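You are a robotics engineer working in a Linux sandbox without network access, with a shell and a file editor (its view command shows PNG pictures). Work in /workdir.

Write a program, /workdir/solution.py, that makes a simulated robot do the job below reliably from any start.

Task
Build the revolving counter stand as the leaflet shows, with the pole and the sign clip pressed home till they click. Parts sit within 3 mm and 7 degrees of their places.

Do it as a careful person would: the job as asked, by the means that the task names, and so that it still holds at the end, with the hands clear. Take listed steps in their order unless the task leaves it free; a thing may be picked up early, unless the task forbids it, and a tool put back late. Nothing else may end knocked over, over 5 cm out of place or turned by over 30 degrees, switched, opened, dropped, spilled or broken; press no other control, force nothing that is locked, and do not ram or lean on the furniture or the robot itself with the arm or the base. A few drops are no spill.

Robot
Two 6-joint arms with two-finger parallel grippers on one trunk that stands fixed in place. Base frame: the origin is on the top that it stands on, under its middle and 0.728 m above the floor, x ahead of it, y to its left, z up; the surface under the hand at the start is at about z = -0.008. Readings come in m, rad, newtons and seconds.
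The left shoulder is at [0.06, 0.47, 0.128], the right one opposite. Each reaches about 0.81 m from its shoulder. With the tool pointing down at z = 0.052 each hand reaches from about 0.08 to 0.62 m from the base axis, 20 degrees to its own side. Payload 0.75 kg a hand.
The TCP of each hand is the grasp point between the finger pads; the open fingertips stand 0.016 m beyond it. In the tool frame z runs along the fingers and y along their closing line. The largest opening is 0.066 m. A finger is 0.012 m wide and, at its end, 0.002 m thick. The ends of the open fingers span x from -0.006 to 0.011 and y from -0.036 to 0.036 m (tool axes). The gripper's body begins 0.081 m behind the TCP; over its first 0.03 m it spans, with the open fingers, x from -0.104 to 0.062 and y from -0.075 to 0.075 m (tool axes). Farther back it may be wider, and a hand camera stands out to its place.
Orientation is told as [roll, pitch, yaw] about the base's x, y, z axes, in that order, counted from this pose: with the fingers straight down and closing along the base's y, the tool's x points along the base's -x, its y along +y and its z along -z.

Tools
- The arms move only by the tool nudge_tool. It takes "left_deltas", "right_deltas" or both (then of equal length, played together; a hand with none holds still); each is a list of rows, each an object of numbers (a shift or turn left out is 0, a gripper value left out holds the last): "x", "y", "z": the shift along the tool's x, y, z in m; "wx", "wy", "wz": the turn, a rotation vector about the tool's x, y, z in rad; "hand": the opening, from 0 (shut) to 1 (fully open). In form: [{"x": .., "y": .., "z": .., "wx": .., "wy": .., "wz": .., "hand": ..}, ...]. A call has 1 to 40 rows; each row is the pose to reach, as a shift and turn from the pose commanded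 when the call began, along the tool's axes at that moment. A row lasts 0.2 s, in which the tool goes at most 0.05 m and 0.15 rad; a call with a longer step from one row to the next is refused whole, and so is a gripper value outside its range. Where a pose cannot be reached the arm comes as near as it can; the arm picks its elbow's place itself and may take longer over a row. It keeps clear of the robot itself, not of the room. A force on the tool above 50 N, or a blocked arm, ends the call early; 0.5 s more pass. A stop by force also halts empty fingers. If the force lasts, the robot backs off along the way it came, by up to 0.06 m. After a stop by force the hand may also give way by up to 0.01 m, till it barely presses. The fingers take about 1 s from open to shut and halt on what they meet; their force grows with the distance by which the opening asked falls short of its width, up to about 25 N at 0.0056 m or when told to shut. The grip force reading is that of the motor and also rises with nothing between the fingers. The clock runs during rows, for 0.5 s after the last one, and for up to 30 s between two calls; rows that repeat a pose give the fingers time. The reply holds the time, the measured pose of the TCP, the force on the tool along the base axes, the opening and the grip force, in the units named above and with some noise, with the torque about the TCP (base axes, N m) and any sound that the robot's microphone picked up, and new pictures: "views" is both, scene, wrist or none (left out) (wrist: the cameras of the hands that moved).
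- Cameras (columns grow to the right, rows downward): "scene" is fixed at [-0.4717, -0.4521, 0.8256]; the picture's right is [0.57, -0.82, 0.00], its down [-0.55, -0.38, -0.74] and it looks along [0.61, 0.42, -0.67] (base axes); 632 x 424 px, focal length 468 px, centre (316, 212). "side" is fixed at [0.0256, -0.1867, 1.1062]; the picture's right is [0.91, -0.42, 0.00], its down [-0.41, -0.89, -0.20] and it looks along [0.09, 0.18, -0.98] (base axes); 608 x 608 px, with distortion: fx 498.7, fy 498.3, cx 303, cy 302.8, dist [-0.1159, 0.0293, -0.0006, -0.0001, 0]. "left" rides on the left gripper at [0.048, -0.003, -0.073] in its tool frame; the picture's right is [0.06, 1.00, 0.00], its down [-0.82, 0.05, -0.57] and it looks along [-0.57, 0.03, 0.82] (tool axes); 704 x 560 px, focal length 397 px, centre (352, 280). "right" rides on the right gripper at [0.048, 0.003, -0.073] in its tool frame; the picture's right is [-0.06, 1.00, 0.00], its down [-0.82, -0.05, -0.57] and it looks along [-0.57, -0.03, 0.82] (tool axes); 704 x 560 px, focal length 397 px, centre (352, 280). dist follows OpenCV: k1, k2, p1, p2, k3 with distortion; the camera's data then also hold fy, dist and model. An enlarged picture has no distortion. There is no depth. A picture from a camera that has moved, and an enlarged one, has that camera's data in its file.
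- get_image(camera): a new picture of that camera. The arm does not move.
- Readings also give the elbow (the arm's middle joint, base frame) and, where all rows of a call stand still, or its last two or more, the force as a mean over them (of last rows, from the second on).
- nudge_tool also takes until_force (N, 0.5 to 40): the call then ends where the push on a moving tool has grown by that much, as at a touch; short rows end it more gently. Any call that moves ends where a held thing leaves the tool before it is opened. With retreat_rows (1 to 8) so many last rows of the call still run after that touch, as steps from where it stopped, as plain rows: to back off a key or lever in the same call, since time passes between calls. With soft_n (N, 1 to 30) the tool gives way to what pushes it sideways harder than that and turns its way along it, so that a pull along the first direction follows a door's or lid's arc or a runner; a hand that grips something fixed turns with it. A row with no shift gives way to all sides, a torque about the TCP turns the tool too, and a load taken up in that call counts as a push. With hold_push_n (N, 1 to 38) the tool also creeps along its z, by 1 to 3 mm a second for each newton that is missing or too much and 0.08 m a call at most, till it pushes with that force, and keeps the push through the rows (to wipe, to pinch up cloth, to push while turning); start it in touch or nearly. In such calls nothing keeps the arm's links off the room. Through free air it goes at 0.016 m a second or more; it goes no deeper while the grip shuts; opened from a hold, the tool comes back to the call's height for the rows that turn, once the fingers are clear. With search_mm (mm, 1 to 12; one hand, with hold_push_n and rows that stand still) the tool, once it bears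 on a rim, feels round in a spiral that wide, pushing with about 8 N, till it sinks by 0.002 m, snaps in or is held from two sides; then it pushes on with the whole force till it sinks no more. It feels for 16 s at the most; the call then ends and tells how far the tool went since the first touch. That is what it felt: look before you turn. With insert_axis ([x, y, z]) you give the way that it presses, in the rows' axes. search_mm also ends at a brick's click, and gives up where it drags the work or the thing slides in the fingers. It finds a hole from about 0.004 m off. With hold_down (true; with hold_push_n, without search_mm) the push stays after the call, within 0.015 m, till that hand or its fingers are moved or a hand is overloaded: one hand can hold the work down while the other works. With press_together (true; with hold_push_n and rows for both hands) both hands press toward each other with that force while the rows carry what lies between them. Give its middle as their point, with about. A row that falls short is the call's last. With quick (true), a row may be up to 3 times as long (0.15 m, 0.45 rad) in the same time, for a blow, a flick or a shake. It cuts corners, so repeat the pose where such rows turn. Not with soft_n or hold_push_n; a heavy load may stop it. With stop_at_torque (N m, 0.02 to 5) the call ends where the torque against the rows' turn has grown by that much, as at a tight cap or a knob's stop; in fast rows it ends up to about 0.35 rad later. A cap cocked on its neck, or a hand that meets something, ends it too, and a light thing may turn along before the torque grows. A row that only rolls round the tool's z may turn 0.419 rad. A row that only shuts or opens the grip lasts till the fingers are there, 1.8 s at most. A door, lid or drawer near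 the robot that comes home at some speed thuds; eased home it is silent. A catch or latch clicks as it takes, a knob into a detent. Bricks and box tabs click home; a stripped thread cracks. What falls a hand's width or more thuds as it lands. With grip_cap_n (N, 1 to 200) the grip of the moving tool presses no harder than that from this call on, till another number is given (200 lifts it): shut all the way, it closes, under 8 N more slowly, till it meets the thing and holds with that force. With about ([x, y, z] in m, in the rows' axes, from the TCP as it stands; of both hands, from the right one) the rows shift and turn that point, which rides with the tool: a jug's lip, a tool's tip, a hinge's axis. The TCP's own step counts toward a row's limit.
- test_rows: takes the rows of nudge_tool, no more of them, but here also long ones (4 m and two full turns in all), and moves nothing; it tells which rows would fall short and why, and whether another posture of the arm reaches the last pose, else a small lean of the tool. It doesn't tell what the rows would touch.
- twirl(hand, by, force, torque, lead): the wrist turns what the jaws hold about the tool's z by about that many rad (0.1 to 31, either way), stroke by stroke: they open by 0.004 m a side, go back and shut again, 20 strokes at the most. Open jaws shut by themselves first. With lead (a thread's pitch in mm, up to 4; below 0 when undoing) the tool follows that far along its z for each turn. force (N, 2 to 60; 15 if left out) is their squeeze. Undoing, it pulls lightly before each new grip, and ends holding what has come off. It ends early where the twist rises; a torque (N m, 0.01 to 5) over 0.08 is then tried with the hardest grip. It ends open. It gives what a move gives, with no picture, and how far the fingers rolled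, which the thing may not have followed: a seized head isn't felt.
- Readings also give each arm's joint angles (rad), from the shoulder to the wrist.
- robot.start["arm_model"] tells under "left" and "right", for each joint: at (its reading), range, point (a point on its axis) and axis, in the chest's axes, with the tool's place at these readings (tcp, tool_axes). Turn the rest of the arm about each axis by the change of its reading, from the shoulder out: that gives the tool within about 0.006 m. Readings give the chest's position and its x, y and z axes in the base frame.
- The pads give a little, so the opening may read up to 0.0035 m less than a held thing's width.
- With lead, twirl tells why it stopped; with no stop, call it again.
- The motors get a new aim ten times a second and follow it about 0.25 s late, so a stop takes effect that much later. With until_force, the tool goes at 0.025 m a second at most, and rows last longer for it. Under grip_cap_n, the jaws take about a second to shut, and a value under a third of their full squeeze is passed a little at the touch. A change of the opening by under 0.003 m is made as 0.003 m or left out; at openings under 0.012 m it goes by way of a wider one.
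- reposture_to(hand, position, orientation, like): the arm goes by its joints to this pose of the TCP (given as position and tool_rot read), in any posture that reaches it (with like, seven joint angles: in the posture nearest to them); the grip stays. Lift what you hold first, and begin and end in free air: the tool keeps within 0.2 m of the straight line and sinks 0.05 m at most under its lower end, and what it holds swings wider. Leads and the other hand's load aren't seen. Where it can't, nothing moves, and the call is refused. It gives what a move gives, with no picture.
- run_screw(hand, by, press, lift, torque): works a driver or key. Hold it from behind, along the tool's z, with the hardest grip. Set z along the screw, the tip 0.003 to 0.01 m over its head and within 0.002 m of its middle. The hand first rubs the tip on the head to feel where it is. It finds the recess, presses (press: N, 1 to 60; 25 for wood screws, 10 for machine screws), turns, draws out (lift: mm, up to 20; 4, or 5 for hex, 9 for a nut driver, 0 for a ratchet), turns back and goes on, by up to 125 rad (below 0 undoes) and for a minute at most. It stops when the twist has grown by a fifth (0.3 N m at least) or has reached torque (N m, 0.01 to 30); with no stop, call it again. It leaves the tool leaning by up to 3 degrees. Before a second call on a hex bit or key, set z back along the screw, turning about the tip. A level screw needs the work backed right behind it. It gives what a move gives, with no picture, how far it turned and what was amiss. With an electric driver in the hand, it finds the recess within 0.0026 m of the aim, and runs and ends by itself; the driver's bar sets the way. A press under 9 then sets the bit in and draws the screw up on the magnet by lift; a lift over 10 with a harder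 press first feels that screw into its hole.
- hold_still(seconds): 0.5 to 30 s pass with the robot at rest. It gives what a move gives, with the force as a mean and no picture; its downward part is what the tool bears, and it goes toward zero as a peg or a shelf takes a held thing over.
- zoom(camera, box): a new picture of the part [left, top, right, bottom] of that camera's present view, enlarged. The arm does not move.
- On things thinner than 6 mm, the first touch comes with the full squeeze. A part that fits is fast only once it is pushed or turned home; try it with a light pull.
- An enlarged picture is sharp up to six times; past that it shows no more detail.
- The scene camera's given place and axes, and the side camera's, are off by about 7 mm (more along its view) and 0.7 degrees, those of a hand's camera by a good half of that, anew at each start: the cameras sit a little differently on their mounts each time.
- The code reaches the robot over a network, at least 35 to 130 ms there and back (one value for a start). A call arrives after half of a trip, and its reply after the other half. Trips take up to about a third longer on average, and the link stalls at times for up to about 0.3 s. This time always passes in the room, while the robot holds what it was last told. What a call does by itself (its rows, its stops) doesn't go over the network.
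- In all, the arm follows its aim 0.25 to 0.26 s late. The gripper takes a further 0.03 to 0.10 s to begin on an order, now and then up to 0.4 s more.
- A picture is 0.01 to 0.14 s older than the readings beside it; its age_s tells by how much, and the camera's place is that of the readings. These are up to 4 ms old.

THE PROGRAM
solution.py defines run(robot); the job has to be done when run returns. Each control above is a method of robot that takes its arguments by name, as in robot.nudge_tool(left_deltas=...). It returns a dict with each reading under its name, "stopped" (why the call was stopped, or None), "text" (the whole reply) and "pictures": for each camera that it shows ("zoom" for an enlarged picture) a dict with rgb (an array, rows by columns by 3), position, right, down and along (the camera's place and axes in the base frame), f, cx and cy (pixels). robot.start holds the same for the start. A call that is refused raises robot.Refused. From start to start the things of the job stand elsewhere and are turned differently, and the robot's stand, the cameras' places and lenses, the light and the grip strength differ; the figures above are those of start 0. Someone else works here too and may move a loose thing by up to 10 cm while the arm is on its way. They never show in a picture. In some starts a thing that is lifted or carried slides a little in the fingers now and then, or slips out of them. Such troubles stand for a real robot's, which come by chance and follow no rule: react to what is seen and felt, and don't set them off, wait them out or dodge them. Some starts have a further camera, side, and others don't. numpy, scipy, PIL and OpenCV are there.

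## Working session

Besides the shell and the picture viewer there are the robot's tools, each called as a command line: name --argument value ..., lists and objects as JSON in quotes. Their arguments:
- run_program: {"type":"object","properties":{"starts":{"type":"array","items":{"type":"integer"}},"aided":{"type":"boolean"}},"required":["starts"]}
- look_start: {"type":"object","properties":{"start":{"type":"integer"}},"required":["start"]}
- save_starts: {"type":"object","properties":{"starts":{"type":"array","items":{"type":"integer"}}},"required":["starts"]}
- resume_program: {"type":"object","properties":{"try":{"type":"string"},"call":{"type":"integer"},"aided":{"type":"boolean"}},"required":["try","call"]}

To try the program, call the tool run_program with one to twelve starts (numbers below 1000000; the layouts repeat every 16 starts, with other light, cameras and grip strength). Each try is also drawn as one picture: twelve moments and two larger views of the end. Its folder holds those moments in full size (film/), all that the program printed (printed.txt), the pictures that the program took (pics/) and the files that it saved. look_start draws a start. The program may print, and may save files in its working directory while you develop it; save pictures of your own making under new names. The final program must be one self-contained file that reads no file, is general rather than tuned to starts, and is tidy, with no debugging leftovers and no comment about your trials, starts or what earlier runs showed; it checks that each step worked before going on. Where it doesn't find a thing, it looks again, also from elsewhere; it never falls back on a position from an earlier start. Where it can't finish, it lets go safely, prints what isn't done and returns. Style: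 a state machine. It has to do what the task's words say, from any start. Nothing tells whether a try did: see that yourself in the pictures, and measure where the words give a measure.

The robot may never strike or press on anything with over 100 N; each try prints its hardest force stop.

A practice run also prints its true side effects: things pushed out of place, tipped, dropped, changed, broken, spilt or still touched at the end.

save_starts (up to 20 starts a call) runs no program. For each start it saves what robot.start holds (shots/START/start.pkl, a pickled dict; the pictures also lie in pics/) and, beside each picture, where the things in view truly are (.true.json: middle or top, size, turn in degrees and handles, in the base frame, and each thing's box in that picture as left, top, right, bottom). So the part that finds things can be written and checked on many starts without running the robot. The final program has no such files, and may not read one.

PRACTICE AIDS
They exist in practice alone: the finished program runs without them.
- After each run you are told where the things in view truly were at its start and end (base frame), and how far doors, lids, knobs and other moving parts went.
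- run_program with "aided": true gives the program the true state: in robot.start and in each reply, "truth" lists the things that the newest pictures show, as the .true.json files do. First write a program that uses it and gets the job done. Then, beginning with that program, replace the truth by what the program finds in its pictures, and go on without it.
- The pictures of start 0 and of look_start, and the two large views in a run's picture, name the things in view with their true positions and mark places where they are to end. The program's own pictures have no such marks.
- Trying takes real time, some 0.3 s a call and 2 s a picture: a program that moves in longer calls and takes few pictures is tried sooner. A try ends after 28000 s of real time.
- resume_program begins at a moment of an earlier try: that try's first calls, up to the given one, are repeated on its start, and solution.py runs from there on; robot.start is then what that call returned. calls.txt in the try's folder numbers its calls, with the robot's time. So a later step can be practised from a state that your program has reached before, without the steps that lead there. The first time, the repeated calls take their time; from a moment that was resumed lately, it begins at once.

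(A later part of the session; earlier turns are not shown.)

```bash
cat /tmp/bench_all.txt; cd /workdir/dev; ls; wc -l src/*.py; cat src/s55_arm.py
```

```text
__pycache__
a1.py
a2.py
a3.py
a4.py
a5.py
a6.py
ab.py
base0.py
bench.py
build.py
c1.py
c2.py
cal2_tail.py
cal_left.pkl
cardall.py
cardtilt.py
clr.py
debug.py
dims.py
ds.py
e1.py
e10.py
e11.py
e12.py
e2.py
e3.py
e4.py
e5.py
e7.py
e8.py
e9.py
e_tmp.py
ed.py
end.py
f1.py
f2.py
f3.py
f4.py
f5.py
fault_tail.py
final.py
g1.py
g2.py
g3.py
h1.py
h2.py
h3.py
hb.py
hk.py
hook_tail.py
k1.py
kin.py
lg.sh
m.png
m2.png
mont.py
plan.py
rall.sh
replay.py
rg.py
rp
rscan.sh
sc.py
sc2.py
scan.py
sheet.py
sheet_scene.png
sheet_side.png
sing_tail.py
sl.py
sm.py
src
src_ctx4_0
src_ctx5_0
src_ctx6_0
src_ctx6_1
src_ctx7_0
src_ctx8_0
src_ctx9_0
src_ctx9_1
stock.py
stock2.py
stock3.py
t1.py
t2.py
t3.py
t4.py
t5.py
t6.py
t7.py
tail1.py
th.py
why4.py
why5.py
   109 src/s00_head.py
   128 src/s10_shape.py
   152 src/s20_parts.py
   203 src/s30_vision.py
    88 src/s40_chain.py
   136 src/s50_belief.py
   231 src/s55_arm.py
    82 src/s60_plan.py
   345 src/s65_scene.py
    75 src/s68_grips.py
   591 src/s70_job.py
  2140 total


# ---------------------------------------------------------------- driving a soft arm

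FULL_OPENING = 0.066
SLIP = np.array([2.6, 4.0, 4.5, 7.5, 6.0, 4.5]) * 1e-3
SCATTER = np.array([1.2, 2.0, 2.0, 2.0, 2.2, 2.0]) * 1e-3
STIFFNESS = np.array([270.0, 270.0, 230.0, 70.0, 110.0, 35.0])
PLAY = np.array([1.0, 1.2, 1.2, 2.0, 2.0, 2.5]) * 1e-3


class Setback(Exception):
    """A step did not work out."""


class Link:
    """The robot's controls, with refusals turned into setbacks.

    clicked: whether something was heard to click
    synchronised: the arms whose commanded pose is known; a stop changes that of both
    """

    def __init__(self, robot):
        self.robot, self.start, self.clicked, self.synchronised = robot, robot.start, False, set()

    def call(self, control, **arguments):
        try:
            reply = getattr(self.robot, control)(**arguments)
        except self.robot.Refused as refusal:
            raise Setback(f"{control} was refused: {refusal}") from None
        self.clicked |= any(sound in str(reply.get("heard")) for sound in ("click", "snap"))
        if reply.get("stopped"):
            self.synchronised.clear()
        return reply


class Arm:
    """One arm. Postures are the links' true angles: the motors' readings plus errors that the filter learns."""

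    def __init__(self, link, side, belief):
        self.link, self.side, self.belief, self.chain = link, side, belief, Chain(link.start, side)
        self.slot, self.terms = belief.enrol(self, 18), np.zeros((3, 6))
        belief.reset(self.slot, np.diag(np.r_[np.full(6, 1.8 * DEG), np.array([0, 1.5, 1.5, 12, 12, 0]) * 1e-3,
                                              PLAY] ** 2))
        self.motors = self.command = self.held = self.kind = None
        self.learned = np.zeros((3, 6))
        self.read(link.start)
        self.camera = Camera(self)

    # the arm as a member of the filter

    def errors(self, q):
        return self.terms[0] + self.terms[1] * self.chain.weight_torque(q) + self.terms[2]

    def correct(self, change):
        self.terms = self.terms + change.reshape(3, 6)

    @property
    def posture(self):
        return self.motors + self.errors(self.motors)

    @property
    def pose(self):
        return self.chain.pose(self.posture)

    def motion(self, point):
        slope, jacobian = np.zeros((6, len(self.belief.cov))), self.chain.jacobian(self.posture, point)
        slope[:, self.slot] = np.hstack([jacobian, jacobian * self.chain.weight_torque(self.motors), jacobian])
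        return slope

    def loosen(self, times, kept=1.0):
        """Allow for new errors of the joints, and forget a share of the old ones."""
        play, cov = slice(self.slot.stop - 6, self.slot.stop), self.belief.cov
        self.terms = self.terms * [[1], [1], [kept]]
        cov[play, :] *= kept
        cov[:, play] *= kept
        cov[play, play] += np.diag(PLAY * times) ** 2

    def read(self, reply):
        """Take in a reply: the coarse joint readings are refined by the finer reading of the tool's pose."""
        side = self.side
        q = np.array(reply[side + "_joint angles"])[self.chain.slots] * self.chain.signs
        told = frame(Rotation.from_euler("xyz", reply[side + "_tool_rot"]).as_matrix() @ TOOL_DOWN,
                     reply[side + "_position"])
        pose, trust = self.chain.pose(q), np.array([5, 5, 5, 0.5, 0.5, 0.5]) ** 2
        jacobian = self.chain.jacobian(q, pose[:3, 3])
        q = q + np.linalg.solve(jacobian.T * trust @ jacobian + np.eye(6), jacobian.T * trust @ gap(told, pose))
        if self.motors is not None:
            kept = np.exp(-np.abs(q - self.motors).sum() / 1.5)
            self.loosen(np.sqrt(1 - kept ** 2), kept)
        self.motors, self.opening = q, reply[side + "_width"]
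        self.force = np.array(reply[side + "_contact_force"])

    # moving

    def lag(self, q, way):
        """How far a motor's aim must lead for it to come to rest at q, moving the given way (or not at all)."""
        torque = self.chain.weight_torque(q)
        sag = np.array([0, -2.86, -1.47, -7.5, -2.6, 0]) * torque
        friction = np.array([2.9, 7.55, 6.24, 2.6, 5.4, 3.7]) + np.array([0, 1.37, 0.4, 0, 0, 0]) * np.abs(torque)
        return (sag + way * friction) * 1e-3 + self.learned[way.astype(int), np.arange(6)]

    def synchronise(self):
        """Give the motors an aim that is known, right where the arm stands."""
        command = self.motors + self.lag(self.motors, np.zeros(6))
        pose, like = self.chain.pose(command), np.zeros(7)
        like[self.chain.slots] = command * self.chain.signs
        turn = Rotation.from_matrix(pose[:3, :3] @ TOOL_DOWN).as_euler("xyz")
        self.read(self.link.call("reposture_to", hand=self.side, position=pose[:3, 3].tolist(),
                                 orientation=turn.tolist(), like=like.tolist()))
        self.command = command
        self.link.synchronised.add(self)

    def send(self, commands, opening=None):
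        """Play aims for the motors, one a row, with rows put in where a step would be too long."""
        queue = []
        for before, after in zip([self.command] + list(commands), commands):
            step = gap(self.chain.pose(after), self.chain.pose(before))
            count = int(max(np.linalg.norm(step[:3]) / 0.045, np.linalg.norm(step[3:]) / 0.135)) + 1
            queue += list(np.linspace(before, after, count + 1)[1:])
        while queue:
            origin, rows = inv(self.chain.pose(self.command)), []
            while queue and len(rows) < 40:
                step = gap(origin @ self.chain.pose(queue[0]), np.eye(4))
                if np.linalg.norm(step[3:]) > 2.8:
                    break
                rows.append(dict(zip(("x", "y", "z", "wx", "wy", "wz"), step.tolist())))
                if opening is not None:
                    rows[-1]["hand"] = min(opening / FULL_OPENING, 1.0)
                last = queue.pop(0)
            reply = self.link.call("nudge_tool", **{self.side + "_deltas": rows})
            self.read(reply)
            self.command = last
            if reply["stopped"] or "out of reach" in reply["text"] or np.abs(last - self.motors).max() > 0.5:
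                self.command = self.motors
                self.link.synchronised.discard(self)
                if "now the measured one" not in reply["text"]:
                    self.synchronise()
                raise Setback(f"the {self.side} arm was {reply['stopped'] or 'short of its aim'}")

    def learn(self, way, before):
        rest = self.command - self.motors - self.lag(self.motors, way)
        stuck = np.abs(self.motors - before) < 1.2e-3
        change = np.clip(np.where(stuck, way * 1e-3, 0.3 * rest), -2e-3, 2e-3) * np.abs(way)
        self.learned[way.astype(int), np.arange(6)] += change
        self.learned[1:] = np.clip(self.learned[1:], -8e-3, 8e-3)
        self.learned[0] = self.learned[1:].mean(0)

    def follow(self, postures, opening=None, free=True):
        """Go through postures, one a row, leading each joint by its friction."""
        before = anchor = self.motors
        way, commands = np.zeros(6), []
        for posture in postures:
            q = posture - self.errors(posture - self.terms[0])
            going = (np.abs(q - anchor) > 0.6 * SLIP) | ((q - anchor) * way > 0)
            way, anchor = np.where(going, np.sign(q - anchor), way), np.where(going, q, anchor)
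            commands.append(anchor + self.lag(q, way))
        self.send(commands, opening)
        if free:
            self.learn(way * (np.abs(anchor - before) > 3 * SLIP), before)

    def travel(self, corners, opening=None, pace=0.032):
        """Go through postures along straight lines in the joints, easing in and out."""
        if self not in self.link.synchronised:
            self.synchronise()
        corners = [self.posture] + list(corners)
        dense = np.vstack([np.linspace(a, b, 25)[:-1] for a, b in zip(corners, corners[1:])] + [corners[-1]])
        steps = np.diff(dense, axis=0)
        axes, _, _, tcp = self.chain.links(dense)
        turns = np.linalg.norm(np.diff(axes[5], axis=0), axis=(1, 2)) / np.sqrt(2)
        effort = np.max([np.linalg.norm(np.diff(tcp, axis=0), axis=1) / pace, turns / 0.12,
                         np.abs(steps).max(1) / 0.16], 0)
        clock = np.r_[0, np.cumsum(effort + 1e-9)]
        count = int(clock[-1]) + 3
        rate = np.minimum(np.minimum(np.arange(count) + 1, count - np.arange(count)), 3)
        times = np.cumsum(rate) / rate.sum() * clock[-1]
        self.follow(np.array([np.interp(times, clock, column) for column in dense.T]).T, opening)

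    def reach(self, poses, near=None):
        """The postures within the joints' stops that come nearest to tool poses in a row."""
        return np.clip(self.chain.solve_path(poses, near), self.chain.low + self.terms[0] + 0.03,
                       self.chain.high + self.terms[0] - 0.03)

    def glide(self, goal, pace=0.012, free=True):
        """Take the tool to a pose along a straight line."""
        start = self.pose
        step = gap(goal, start)
        count = int(max(np.linalg.norm(step[:3]) / pace, np.linalg.norm(step[3:]) / 0.1)) + 1
        poses = [stepped(start, step * k / count) for k in range(1, count + 1)]
        self.follow(self.reach(poses, self.posture), free=free)

    def miss(self, goal, point):
        """The step that a point on the tool, and the tool's turn, still have to make."""
        pose = self.pose
        return np.r_[apply(goal, point) - apply(pose, point), rotvec(goal[:3, :3] @ pose[:3, :3].T)]

    def nudge(self, goal, point, tolerance, push=0.0, free=True):
        """One small step toward a pose. Joints break loose in jumps, so only those move that are worth the risk."""
        q, where = self.motors, apply(self.pose, point)
        jacobian = self.chain.jacobian(self.posture, where)
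        scaled, miss = tolerance @ jacobian, tolerance @ self.miss(goal, point)
        best, lowest = None, np.inf
        for code in range(1, 64):
            chosen = np.array([code >> k & 1 for k in range(6)], bool)
            step, loose = np.zeros(6), chosen.copy()
            while loose.any():
                step[loose] = 0
                step[loose] = np.linalg.solve(scaled[:, loose].T @ scaled[:, loose] + 900 * np.eye(loose.sum()),
                                              scaled[:, loose].T @ (miss - scaled @ step))
                k = np.argmin(np.where(loose, np.abs(step) / SLIP, np.inf))
                if abs(step[k]) >= SLIP[k]:
                    break
                step[k], loose[k] = np.copysign(SLIP[k], step[k]), False
            cost = np.sum((miss - scaled @ step) ** 2) + 0.5 * np.sum((scaled * SCATTER * chosen) ** 2)
            if cost < lowest:
                best, lowest = step, cost
        load = jacobian[:3].T @ (-EZ * push) / STIFFNESS
        way = np.sign(np.where((best == 0) & (np.abs(load) > SLIP), load, best))
        self.send([q + best + self.lag(q + best, way) + load])
        if free:
            self.learn(way, q)

    def settle(self, goal, point, tolerance, tries=8):
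        """Nudge until the pose is met within the tolerances, which widen a little with each try."""
        for k in range(tries):
            if np.abs(tolerance @ self.miss(goal, point)).max() < 1 + 0.6 * k / tries:
                return
            self.nudge(goal, point, tolerance)

    def fingers(self, opening):
        self.send([self.command], opening)
```

```bash
cd /workdir/dev; cat src/s70_job.py
```

```text
# ---------------------------------------------------------------- the job

COUNTS = {FOOT: 1, HUB: 1, RING: 1, HOOK: 4, CLIP: 1, CARD: 1, BLOCK: 1}
STEPS = (POLE, RING, HUB, HOOK, HOOK, HOOK, HOOK, CLIP, CARD)
OVERVIEWS = ((0.21, 75, 0, -14), (0.27, 80, 0, 0), (0.29, 55, -55, 0), (0.30, 60, 85, 0), (0.33, 75, 0, 16))
FURTHER_VIEWS = ((0.23, 95, 0, -24), (0.23, 45, 0, -24), (0.34, 90, -40, -8), (0.36, 62, 0, -14), (0.26, 30, 40, -5),
                 (0.36, 75, 60, -10), (0.40, 72, -70, 0))
ROUGH = gauge(np.eye(3), 1.2, 1.5)
PUSH_RADIUS = 75.0
PATIENCE = 10
DETOUR = 9.0


def cheapest(options):
    return min(options, key=lambda option: option[0])


class Job:
    """The state machine: each state is a method that does one thing, checks it and returns the next state."""

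    def __init__(self, robot):
        self.link = Link(robot)
        self.scene, self.random = Scene(self.link), np.random.default_rng(2)
        self.fitted, self.views, self.tried, self.setbacks, self.searches = [], [], [], 0, 0
        self.arm = self.part = self.method = self.grip = self.base = self.berth = None
        self.origin = self.clear = self.offset = self.cameras = self.unchecked = self.pushed = None

    def run(self):
        state = self.rise
        while state:
            try:
                state = state()
            except (Setback, np.linalg.LinAlgError) as setback:
                print("Setback:", setback)
                self.setbacks += 1
                state = (self.recover if self.setbacks < PATIENCE else
                         self.give_up if self.setbacks < PATIENCE + 3 else None)
        undone = [kind.name for kind in STEPS[len(self.fitted):]]
        print("Not fitted: " + ", ".join(undone) if undone else "The stand is built.")

    @property
    def scale(self):
        return self.scene.belief.scale

    # moving about

    def go(self, arm, tool, opening=None):
        space = self.scene.space(arm, max(arm.opening, opening or 0))
        arm.travel(space.route(arm.posture, arm.reach([tool])[0], self.random), opening)

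    def overview(self, arm, radius, bearing, swing, tilt):
        """A tool pose high over the table; the angles count in degrees toward the robot's middle."""
        inward = -np.sign(arm.chain.shoulder[1]) * DEG
        position = arm.chain.shoulder * [1, 1, 0] + radius * flat(bearing * inward) + EZ * (UNSEEN_HEIGHT + 0.055)
        return frame(tool_axes((bearing + swing) * inward, tilt * DEG), position)

    def park(self, arm):
        tool = self.overview(arm, 0.2, 50, 0, 0)
        if np.abs(gap(tool, arm.pose) * [4, 4, 4, 1, 1, 1]).max() > 0.15:
            self.go(arm, tool, None if arm.held else FULL_OPENING)

    def hovering(self, tool):
        """Where the hand looks from before it goes to a grip, and where it withdraws to."""
        return shifted(tool, tool[:3, :3] @ self.method.hover + EZ * 0.012)

    # planning

    def awkwardness(self, arm, space, poses, margin=0.0):
        """A cost of going through tool poses; endless where one is out of reach or too near to something."""
        postures = arm.chain.solve_path(poses)
        slack = arm.chain.slack(postures, arm.terms[0])
        clearance = space.clearance(postures).min() - margin if slack > 0.02 else -1
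        if clearance < 0:
            return np.inf
        return 0.3 * (postures[0][3] ** 2 + postures[0][5] ** 2) + 0.25 / slack + 0.01 / (clearance + 0.003)

    def detour(self):
        """What it costs to set the part down on the way and grip it anew."""
        return DETOUR if self.part.kind in (RING, HUB, CLIP) else np.inf

    def grips(self, arm):
        """All grips on the part, cheapest first, with what it costs to put it in so or else to set it down between."""
        options = []
        for grip in self.method.grips(self.scale):
            placing = min(self.choose_seat(arm, inv(grip.pose), grip.opening)[0], self.detour())
            for turn in symmetries(self.part.kind):
                pose = upright((0, 0, 0), turn) @ grip.pose
                failures = sum(np.allclose(pose[:3, :3], other.pose[:3, :3], atol=0.1) for other in self.tried)
                options.append((grip.cost + failures + placing, grip._replace(pose=pose)))
        return sorted(options, key=lambda option: option[0])

    def choose_grip(self, arm, grips, pose):
        """The cost and the least awkward of the grips on the part at a pose."""
        skip, best = self.part.lineage() + (self.fitted if self.part.parent is self.base else []), (np.inf, None)
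        for cost, grip in grips:
            if cost < best[0]:
                tool, space = pose @ grip.pose, self.scene.space(arm, grip.opening, skip, 0.015)
                cost += self.awkwardness(arm, space, [self.hovering(tool), tool], -0.0015 * self.setbacks)
                best = cheapest([best, (cost, grip)])
        return best

    def choose_spot(self):
        """The cost and the berth of a free spot on the table from which the held part can be gripped anew."""
        scene, arm, part = self.scene, self.arm, self.part
        space, spots = scene.space(arm, self.grip.opening, sink=0.025), []
        for _, (lie, wobble) in product(range(500), RESTS[part.kind][part.kind in HOLDERS:]):
            x, y, yaw = self.random.uniform([0.02, -0.3, -np.pi], [0.34, 0.3, np.pi])
            pose = scene.table.pose @ upright((x, y, 0), yaw) @ frame(lie[:3, :3], lie[:3, 3] * self.scale)
            tool = pose @ inv(part.local)
            cost = self.awkwardness(arm, space, [shifted(tool, EZ * 0.04), tool, self.hovering(tool)], 0.01)
            if cost < np.inf:
                spots.append((cost, pose, wobble))
        grips = [(each, self.grips(each)) for each in scene.arms]
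        options = [(cost + min(self.choose_grip(*choice, pose)[0] for choice in grips),
                    scene.resting(pose, part.kind, wobble)) for cost, pose, wobble in spots[:60]]
        return cheapest(options + [(np.inf, None)])

    def facing(self, arm):
        """The heading from the stand to an arm."""
        return heading(arm.chain.shoulder - self.base.pose[:3, 3])

    def hooks(self):
        return [thing for thing in self.fitted if thing.kind is HOOK]

    def free_pockets(self):
        taken = [heading(hook.local[:3, 0]) for hook in self.hooks()]
        return [turn for turn in symmetries(HUB) if all(abs(wrap(turn - other)) > 0.7 for other in taken)]

    def hub_turn(self):
        """The least turn of the hub that makes a free pocket face the arm; forward where that is as good."""
        yaw = heading(self.base.pose[:3, 0])
        return min((wrap(self.facing(self.arm) - yaw - turn) for turn in self.free_pockets()),
                   key=lambda angle: abs(angle - 0.5))

    def choose_seat(self, arm, local, opening):
        """The cost and berth of the best seat for the part, held so; hub and clip are lined up for what follows."""
        scene, kind, base = self.scene, self.part.kind, self.base.pose
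        turns = self.free_pockets() if kind is HOOK else symmetries(kind)
        if kind in (HUB, CLIP):
            line = self.facing(scene.arms[1])
            if kind is CLIP:
                line += wrap(heading(scene.of(HUB)[0].pose[:3, 0]) - line, HUB.period)
            turns = turns + line - heading(base[:3, 0])
        space, options = scene.space(arm, opening, self.base.lineage() + self.fitted + [self.part]), []
        slack = self.method.play / 9 + spread(0, (0, 0, 3 if kind is HUB else 0))
        for turn in turns:
            seat = upright((0, 0, 0), turn) @ upright(self.method.seat * self.scale)
            tool = base @ seat @ inv(local)
            path = [shifted(tool, EZ * (self.travel() + 0.03)), tool, self.hovering(tool)]
            options.append((self.awkwardness(arm, space, path), Berth(self.base, seat, self.method.play, slack)))
        return cheapest(options)

    def pushing(self, hook, tilt):
        """Tool poses in which the shut fingers come down behind a fitted hook, push the hub round by it and rise."""
        angle, start, radius = self.hub_turn(), heading(hook.pose[:3, 0]), PUSH_RADIUS * MM * self.scale
        behind, axes = np.sign(angle) / radius, tool_axes(self.facing(self.arm) + np.pi, tilt)
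        bearings = np.linspace(start - 0.024 * behind, start + angle - 0.01 * behind, 3 + int(abs(angle) / 0.11))
        path = [(bearings[0], 0.06)] + [(bearing, 0) for bearing in bearings]
        path += [(bearings[-1] - 0.008 * behind, back) for back in (0.003, 0.02, 0.04, 0.06)]
        centre = apply(self.base.pose, EZ * HUB_HEIGHT * MM * self.scale) - axes @ FINGERTIP
        return [frame(axes, centre + radius * flat(bearing) - back * axes[:, 2]) for bearing, back in path]

    def stand_by(self):
        """Bring the free hand to where its camera sees the held part and its seat from the side."""
        arm, target = self.scene.other(self.arm), self.mouth() + EZ * 0.015
        coming = self.arm.reach([self.aim(0)[0], self.hovering(self.aim(0)[0])], self.arm.posture)
        space, options = self.scene.space(arm, FULL_OPENING, coming=coming), []
        for bearing in np.arange(0, 360, 12) * DEG:
            aside = abs(flat(bearing) @ self.arm.pose[:3, 1])
            for slope, distance in product(np.array([20, 35, 50]) * DEG, (0.21, 0.26, 0.32) if aside > 0.55 else ()):
                axes = tool_axes(bearing, 65 * DEG - slope)
                eye = target - distance * (flat(bearing) * np.cos(slope) - EZ * np.sin(slope))
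                tool = frame(axes, eye - axes @ arm.camera.local[:3, 3])
                options.append((self.awkwardness(arm, space, [tool], 0.03) + 8 * distance + slope - 2 * aside, tool))
        cost, tool = cheapest(options)
        self.cameras = [self.arm.camera]
        if cost < np.inf:
            self.go(arm, tool, FULL_OPENING)
            self.cameras.append(arm.camera)

    # the held part and its seat

    def tip(self):
        """Where the part's leading point is."""
        return apply(self.part.pose, self.method.tip * self.scale)

    def travel(self):
        return self.method.travel * self.scale

    def place(self):
        """The pose in which the part is to be let go."""
        return self.berth.parent.pose @ self.berth.local

    def mouth(self):
        """Where the part's leading point enters its base."""
        return apply(self.place(), self.method.tip * self.scale + EZ * self.travel())

    def height(self):
        """How high the part's leading point stands over its place."""
        return (self.tip() - apply(self.place(), self.method.tip * self.scale)) @ self.berth.parent.pose[:3, 2]

    def aim(self, height):
        """The tool pose that holds the part so high over its place, the part's tip on the tool, and the tolerances."""
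        place = shifted(self.place(), self.berth.parent.pose[:3, 2] * height)
        return (place @ upright(self.offset) @ inv(self.part.local),
                apply(self.part.local, self.method.tip * self.scale),
                gauge(place[:3, :3], self.method.shift, self.method.turn))

    def hold(self):
        """Take the part to ride with the tool, squared and centred by the fingers."""
        arm, part, pivot = self.arm, self.part, self.grip.pivot
        local = inv(arm.pose) @ part.pose
        normal = local[:3, :3] @ self.grip.pose[:3, 1]
        if part.kind.period == 0:
            normal = unit(EY - local[:3, 2] * local[1, 2])
        local = frame(turn_onto(normal, EY), pivot) @ shifted(local, -pivot)
        local[1, 3] -= apply(local @ self.grip.pose, pivot)[1]
        lever, free = local[:3, 3] - pivot, np.diag([1, 0, 1, 0, 1, 0])
        doubt = free @ carried_spread(self.scene.belief.doubt(part, arm), -lever) @ free
        part.attach(arm, local, carried_spread(doubt + spread((0.7, 0.2, 0.7), (0.4, 0.6, 0.5)), lever),
                    carried_spread(spread((1, 0.1, 1), (0.3, 2, 0.3)), lever))
        arm.held = part

    def sight_part(self, views):
        """Look for the held part, also as it would lie had it slid or turned between the fingers."""
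        part, pivot = self.part, self.grip.pivot
        if part.kind is CARD and len(views) == 1:
            return self.scene.sight(views, part, stirs=(0,), least=0.4)
        if part.kind is POLE:
            slides, turns = [part.local[:3, 2] * slide for slide in range(14, -72, -14)], (0,)
        else:
            ways = [rot(EY * k * np.pi / 3) @ EZ for k in range(6)]
            lengths, turns = (15, 30) if part.kind is CARD else (15,), (0, 24, -24, 48, -48)
            slides = [np.zeros(3)] + [way * length for length in lengths for way in ways]
        poses = [frame(rot(EY * turn * DEG), pivot + slide * MM) @ shifted(part.local, -pivot)
                 for slide, turn in product(slides, turns)]
        return self.scene.sight(views, part, elsewhere=poses)

    def holding(self):
        return self.arm.opening > 0.25 * self.grip.width

    def mind_part(self):
        name, camera = self.part.kind.name, self.arm.camera
        if not self.holding():
            raise Setback(f"the {name} has left the fingers")
        if not self.sight_part([(camera, camera.picture())]):
            raise Setback(f"the {name} is not seen in the hand")

    def close_ups(self):
        return [(camera, camera.picture(self.mouth())) for camera in self.cameras]

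    def sight_stand(self, views, stirs=(0, 1, 3)):
        """Sight what of the stand is near the mouth, from the top down; tells whether any of it was seen."""
        near = [thing for thing in self.fitted[::-1] if thing.kind is not HOOK
                and np.linalg.norm(apply(thing.pose, thing.kind.mark) - self.mouth()) < 0.09]
        seen = False
        for thing in near if self.base in near else near + [self.base]:
            seen |= self.scene.sight(views, thing, (0,) if seen else stirs, 0.5 if thing is self.base else 0.65)
        return seen

    def watch(self):
        """Look at the held part and at its base together, with each camera that stands by."""
        part, base = self.part, self.base
        part.loosen(0.1)
        for node in base.lineage():
            node.loosen(0.15)
        views = self.close_ups()
        if not (self.sight_stand(views)
                or self.sight_stand([(camera, camera.picture()) for camera in self.cameras], (1, 3, 8))):
            base.lineage()[-1].lost = True
            raise Setback(f"the {base.kind.name} is not where it was")
        if not (self.holding() and self.sight_part(views)):
            self.mind_part()

    def probe(self, attempt, height):
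        """Line the part up at a height over its place; later attempts lie on a widening spiral."""
        self.offset = self.method.probe * np.sqrt(max(attempt - 1, 0)) * flat(1.6 + 2.4 * attempt + self.setbacks)
        self.arm.settle(*self.aim(height))

    def descend(self, height):
        """Lower the part in small steps that press lightly at most; tells whether it got down to the height."""
        stalls = 0
        while self.height() > height and stalls < 3:
            before = self.height()
            self.arm.nudge(*self.aim(max(before - 0.004, height - 0.0015)), push=2.5 * stalls, free=False)
            stalls = stalls + 1 if before - self.height() < 0.0012 else 0
        return self.height() <= height

    def look_at_part(self):
        """Look at the part from near by, before it is gripped."""
        part = self.part
        if part not in self.scene.look(self.arm.camera, part.lineage()[::-1]):
            part.lost = True
            raise Setback(f"the {part.kind.name} is not where it was")

    # the states: looking over the table

    def rise(self):
        for arm in self.scene.arms:
            raised = arm.posture
            while arm.chain.pose(raised)[2, 3] < UNSEEN_HEIGHT + 0.055:
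                raised[1] -= 0.02
            arm.travel([raised])
        self.views = [(arm, view) for arm in self.scene.arms[::-1] for view in OVERVIEWS]
        return self.scan

    def scan(self):
        scene = self.scene
        arm, view = self.views.pop(0)
        self.park(scene.other(arm))
        self.go(arm, self.overview(arm, *view), FULL_OPENING)
        scene.take_stock(arm.camera, COUNTS)
        if scene.leaflet and not self.missing():
            self.views = []
        return self.choose

    def missing(self):
        """A kind of thing that is not found, if any; after a step's first search only that step's needs count."""
        needed = (FOOT,) + (STEPS[:len(self.fitted) + 1] if self.searches > 1 else STEPS)
        return next((kind for kind in needed if len(self.scene.of(kind)) < needed.count(kind)), None)

    def find(self):
        scene, kind = self.scene, self.missing()
        self.searches += 1
        if self.searches > PATIENCE:
            print(f"The {kind.name} is not to be found.")
            return self.give_up
        arms = scene.arms[::-1] if kind in RIGHT_HANDED else scene.arms
        self.views = [(arm, view) for views in (OVERVIEWS, FURTHER_VIEWS) for arm in arms if not arm.held
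                      for view in views]
        return self.scan

    def choose(self):
        scene = self.scene
        if self.unchecked:
            return self.check
        if len(self.fitted) == len(STEPS) or self.setbacks >= PATIENCE:
            return self.finish
        if self.views:
            return self.scan
        if not scene.leaflet:
            scene.place_leaflet()
        if self.missing():
            return self.find
        if self.arm and self.arm.held:
            self.park(scene.other(self.arm))
            return self.carry
        kind = STEPS[len(self.fitted)]
        self.method, self.base = METHODS[kind], scene.of(METHODS[kind].base)[0]
        self.part = max((thing for thing in scene.of(kind) if thing not in self.fitted),
                        key=lambda each: (each.parent is self.base, each.pose[1, 3]))
        self.arm = scene.arms[kind in RIGHT_HANDED]
        return self.choose_hand

    def choose_hand(self):
        """Choose the grip, with the other hand if the usual one would find it hard."""
        scene, options = self.scene, []
        for arm in (self.arm, scene.other(self.arm)):
            self.park(scene.other(arm))
            options.append((*self.choose_grip(arm, self.grips(arm), self.part.pose), arm))
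            easy = options[0][0] < DETOUR
            if self.part.kind is HOOK and self.hooks() and self.part.parent is not self.base:
                if abs(self.hub_turn()) > (30 if easy else 10) * DEG:
                    return self.turn_hub
            if easy:
                break
        cost, grip, arm = cheapest(options)
        if cost == np.inf:
            raise Setback(f"the {self.part.kind.name} is out of reach")
        self.arm, self.grip = arm, grip
        self.park(scene.other(arm))
        return self.approach

    # the states: fitting one part

    def turn_hub(self):
        """Push a fitted hook round with the shut fingers, till a free pocket faces the arm."""
        scene, arm, hub = self.scene, self.arm, self.base
        space = scene.space(arm, 0.0, self.hooks())
        _, hook, tilt = cheapest([(self.awkwardness(arm, space, self.pushing(hook, tilt)) + 2 * tilt, hook, tilt)
                                  for hook, tilt in product(self.hooks(), np.array([20, 32, 42, 52]) * DEG)])
        self.go(arm, self.pushing(hook, tilt)[0], 0.0)
        scene.look(arm.camera, [hub] + self.hooks())
        angle, path = self.hub_turn(), self.pushing(hook, tilt)
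        arm.glide(path[1])
        for stretch in (path[2:-4], path[-4:]):
            arm.follow(arm.reach(stretch, arm.posture))
        hub.local = stepped(hub.local, np.r_[0, 0, 0, EZ * angle])
        hub.loosen(2)
        views = [(arm.camera, arm.camera.picture())]
        turns = [stepped(hub.local, np.r_[0, 0, 0, EZ * turn * DEG]) for turn in (20, -20, 40, -40)]
        if not (scene.sight(views, hub, elsewhere=turns) and scene.sight(views, hook)):
            raise Setback("the hub has not turned as it should")
        self.pushed = hook
        return self.straighten_hook if len(self.free_pockets()) == 1 else self.choose

    def straighten_hook(self):
        """Press lightly on the pushed hook's rod, so that it does not stay wedged askew in its pocket."""
        arm, start = self.arm, self.arm.pose
        spot = apply(self.pushed.pose, EX * (PUSH_RADIUS - POCKET) * MM * self.scale)
        spot[2] = apply(self.base.pose, EZ * (HUB_HEIGHT + 8) * MM * self.scale)[2]
        tool = shifted(start, spot - apply(start, FINGERTIP))
        arm.glide(shifted(tool, EZ * 0.012))
        arm.glide(tool, 0.003, free=False)
        arm.glide(shifted(tool, EZ * 0.045))
        if not self.scene.look(arm.camera, [self.base, self.pushed]):
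            raise Setback("the hub is not where it was")
        return self.choose

    def approach(self):
        self.tried.append(self.grip)
        self.go(self.arm, self.hovering(self.part.pose @ self.grip.pose), self.grip.opening)
        self.look_at_part()
        return self.grasp

    def grasp(self):
        arm, part = self.arm, self.part
        tool = part.pose @ self.grip.pose
        arm.glide(shifted(tool, tool[:3, :3] @ unit(self.method.hover) * 0.018))
        self.look_at_part()
        tool = part.pose @ self.grip.pose
        arm.glide(tool, 0.007)
        arm.settle(tool, FINGERTIP, ROUGH, 5)
        arm.fingers(0.0)
        if abs(arm.opening + 0.001 - self.grip.width) > min(0.003, 0.45 * self.grip.width):
            raise Setback(f"the fingers missed the {part.kind.name}")
        if part.parent is self.base:
            self.clear = self.mouth()[2] + 0.02
        else:
            self.clear, self.berth = self.tip()[2] + 0.05, None
            self.origin = Berth(part.parent, part.local, 4 * part.slack, part.slack)
        self.hold()
        self.link.clicked = False
        return self.lift

    def lift(self):
        """Draw the part straight up till it is clear of what it stood in."""
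        for _ in range(4):
            rise = self.clear - self.tip()[2]
            if rise < 0.008:
                return self.choose
            self.arm.glide(shifted(self.arm.pose, EZ * rise), 0.008)
            self.mind_part()
        raise Setback(f"the {self.part.kind.name} does not come free")

    def carry(self):
        arm = self.arm
        cost, berth = self.choose_seat(arm, self.part.local, self.grip.opening)
        if cost > self.detour():
            return self.change_grip
        if cost == np.inf:
            raise Setback(f"the place of the {self.part.kind.name} is out of reach")
        self.berth, self.offset = berth, np.zeros(3)
        self.go(arm, self.aim(self.travel() + 0.028)[0])
        self.clear = self.mouth()[2] + 0.025
        self.mind_part()
        self.stand_by()
        self.watch()
        arm.glide(self.aim(self.travel() + 0.008)[0], 0.007)
        return self.enter

    def change_grip(self):
        cost, self.berth = self.choose_spot()
        if cost == np.inf:
            raise Setback(f"there is no room to set the {self.part.kind.name} down")
        return self.set_down

    def set_down(self):
        self.offset, self.clear = np.zeros(3), self.place()[2, 3] + 0.05
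        self.go(self.arm, self.aim(0.04)[0])
        self.sight_part([(self.arm.camera, self.arm.camera.picture())])
        for attempt in range(10):
            self.probe(attempt, 0.035)
            self.descend(-0.012)
            if self.height() < 0.007:
                break
        return self.release

    def enter(self):
        """Put the part's tip into the mouth; where it meets the rim, look again and try a little aside."""
        arm, mouth = self.arm, self.travel()
        self.link.clicked = False
        for attempt in range(10):
            self.watch()
            self.probe(attempt, mouth + 0.003)
            if self.descend(mouth - min(0.01, 0.5 * mouth)):
                return self.lower
            arm.nudge(*self.aim(mouth + 0.005))
        raise Setback(f"the {self.part.kind.name} does not go in")

    def lower(self):
        while self.height() > 0.025:
            before = self.height()
            self.arm.glide(self.aim(before - 0.014)[0], 0.005, free=False)
            if before - self.height() < 0.007:
                break
        self.descend(-0.003 if self.method.clicks else 0.0012)
        if self.link.clicked and self.method.clicks:
            return self.release
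        self.mind_part()
        if self.height() > (0.01 if self.method.clicks else 0.004):
            raise Setback(f"the {self.part.kind.name} is stuck on its way")
        return self.press if self.method.clicks else self.release

    def press(self):
        """Press ever harder till the part clicks."""
        for push in (8, 14, 20, 26, 32, 38, 44, 50):
            try:
                self.arm.nudge(*self.aim(self.height() - 0.002), push=push, free=False)
            except Setback as stop:
                print("While pressing,", stop)
            if self.link.clicked:
                return self.release
        raise Setback(f"the {self.part.kind.name} does not click")

    def release(self):
        arm, part = self.arm, self.part
        arm.send([arm.motors + arm.lag(arm.motors, np.zeros(6))])
        arm.fingers(self.grip.opening)
        part.attach(*self.berth)
        arm.held, self.unchecked = None, part.parent is self.base
        for node in part.lineage()[1:]:
            node.loosen(0.5)
        arm.glide(self.hovering(arm.pose))
        return self.choose

    def check(self):
        """See that the part sits in its place; a part that is not is gripped anew by the states that follow."""
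        scene, part, name = self.scene, self.part, self.part.kind.name
        seat = self.berth.local
        higher = [shifted(seat, EZ * height) for height in np.arange(0.004, self.travel() + 0.003, 0.004)]
        views, self.unchecked = self.close_ups(), False
        self.sight_stand(views)
        seen = scene.sight(views, part, elsewhere=higher)
        if not (self.method.clicks and self.link.clicked):
            part.lost = not seen
            if not seen:
                raise Setback(f"the {name} is not seen in its place")
            if self.method.clicks:
                raise Setback(f"the {name} has not clicked")
            if np.abs(gap(part.local, seat)[:3]).max() > 0.0017 + 0.0003 * self.setbacks:
                raise Setback(f"the {name} does not sit right")
        self.fitted.append(part)
        self.tried, self.setbacks, self.searches = [], 0, 0
        return self.choose

    # the states: setbacks and the end

    def recover(self):
        """Find out what has become of the part, and get the hand clear."""
        scene, arm, part = self.scene, self.arm, self.part
        if not self.grip or self.views:
            return self.choose if self.views or scene.paper else self.rise
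        if arm.held:
            if self.method.clicks and self.link.clicked:
                return self.release
            arm.fingers(0.0)
            if self.holding():
                part.loosen(2)
                self.clear = max(self.clear, self.tip()[2] + 0.01)
                return self.put_back if self.setbacks == PATIENCE // 2 else self.lift
            if self.berth and np.linalg.norm((self.tip() - self.mouth())[:2]) < 0.012:
                return self.release
            where, arm.held = part.pose[:3, 3], None
            part.attach(*self.origin)
            part.lost = np.linalg.norm((part.pose[:3, 3] - where)[:2]) > 0.03
        if scene.space(arm, arm.opening).clearance(arm.posture) < 0.012 or arm.pose[2, 3] < 0.05:
            arm.fingers(max(arm.opening, self.grip.opening))
            arm.glide(self.hovering(arm.pose))
        return self.choose

    def put_back(self):
        """Take the held part back to where it came from."""
        self.arm.glide(shifted(self.arm.pose, EZ * max(self.clear - self.tip()[2], 0)))
        self.park(self.scene.other(self.arm))
        self.berth = self.origin
        return self.set_down

    def give_up(self):
        self.setbacks = max(self.setbacks, PATIENCE)
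        return self.put_back if self.arm and self.arm.held else self.finish

    def finish(self):
        for arm in self.scene.arms:
            self.park(arm)


def run(robot):
    Job(robot).run()
```

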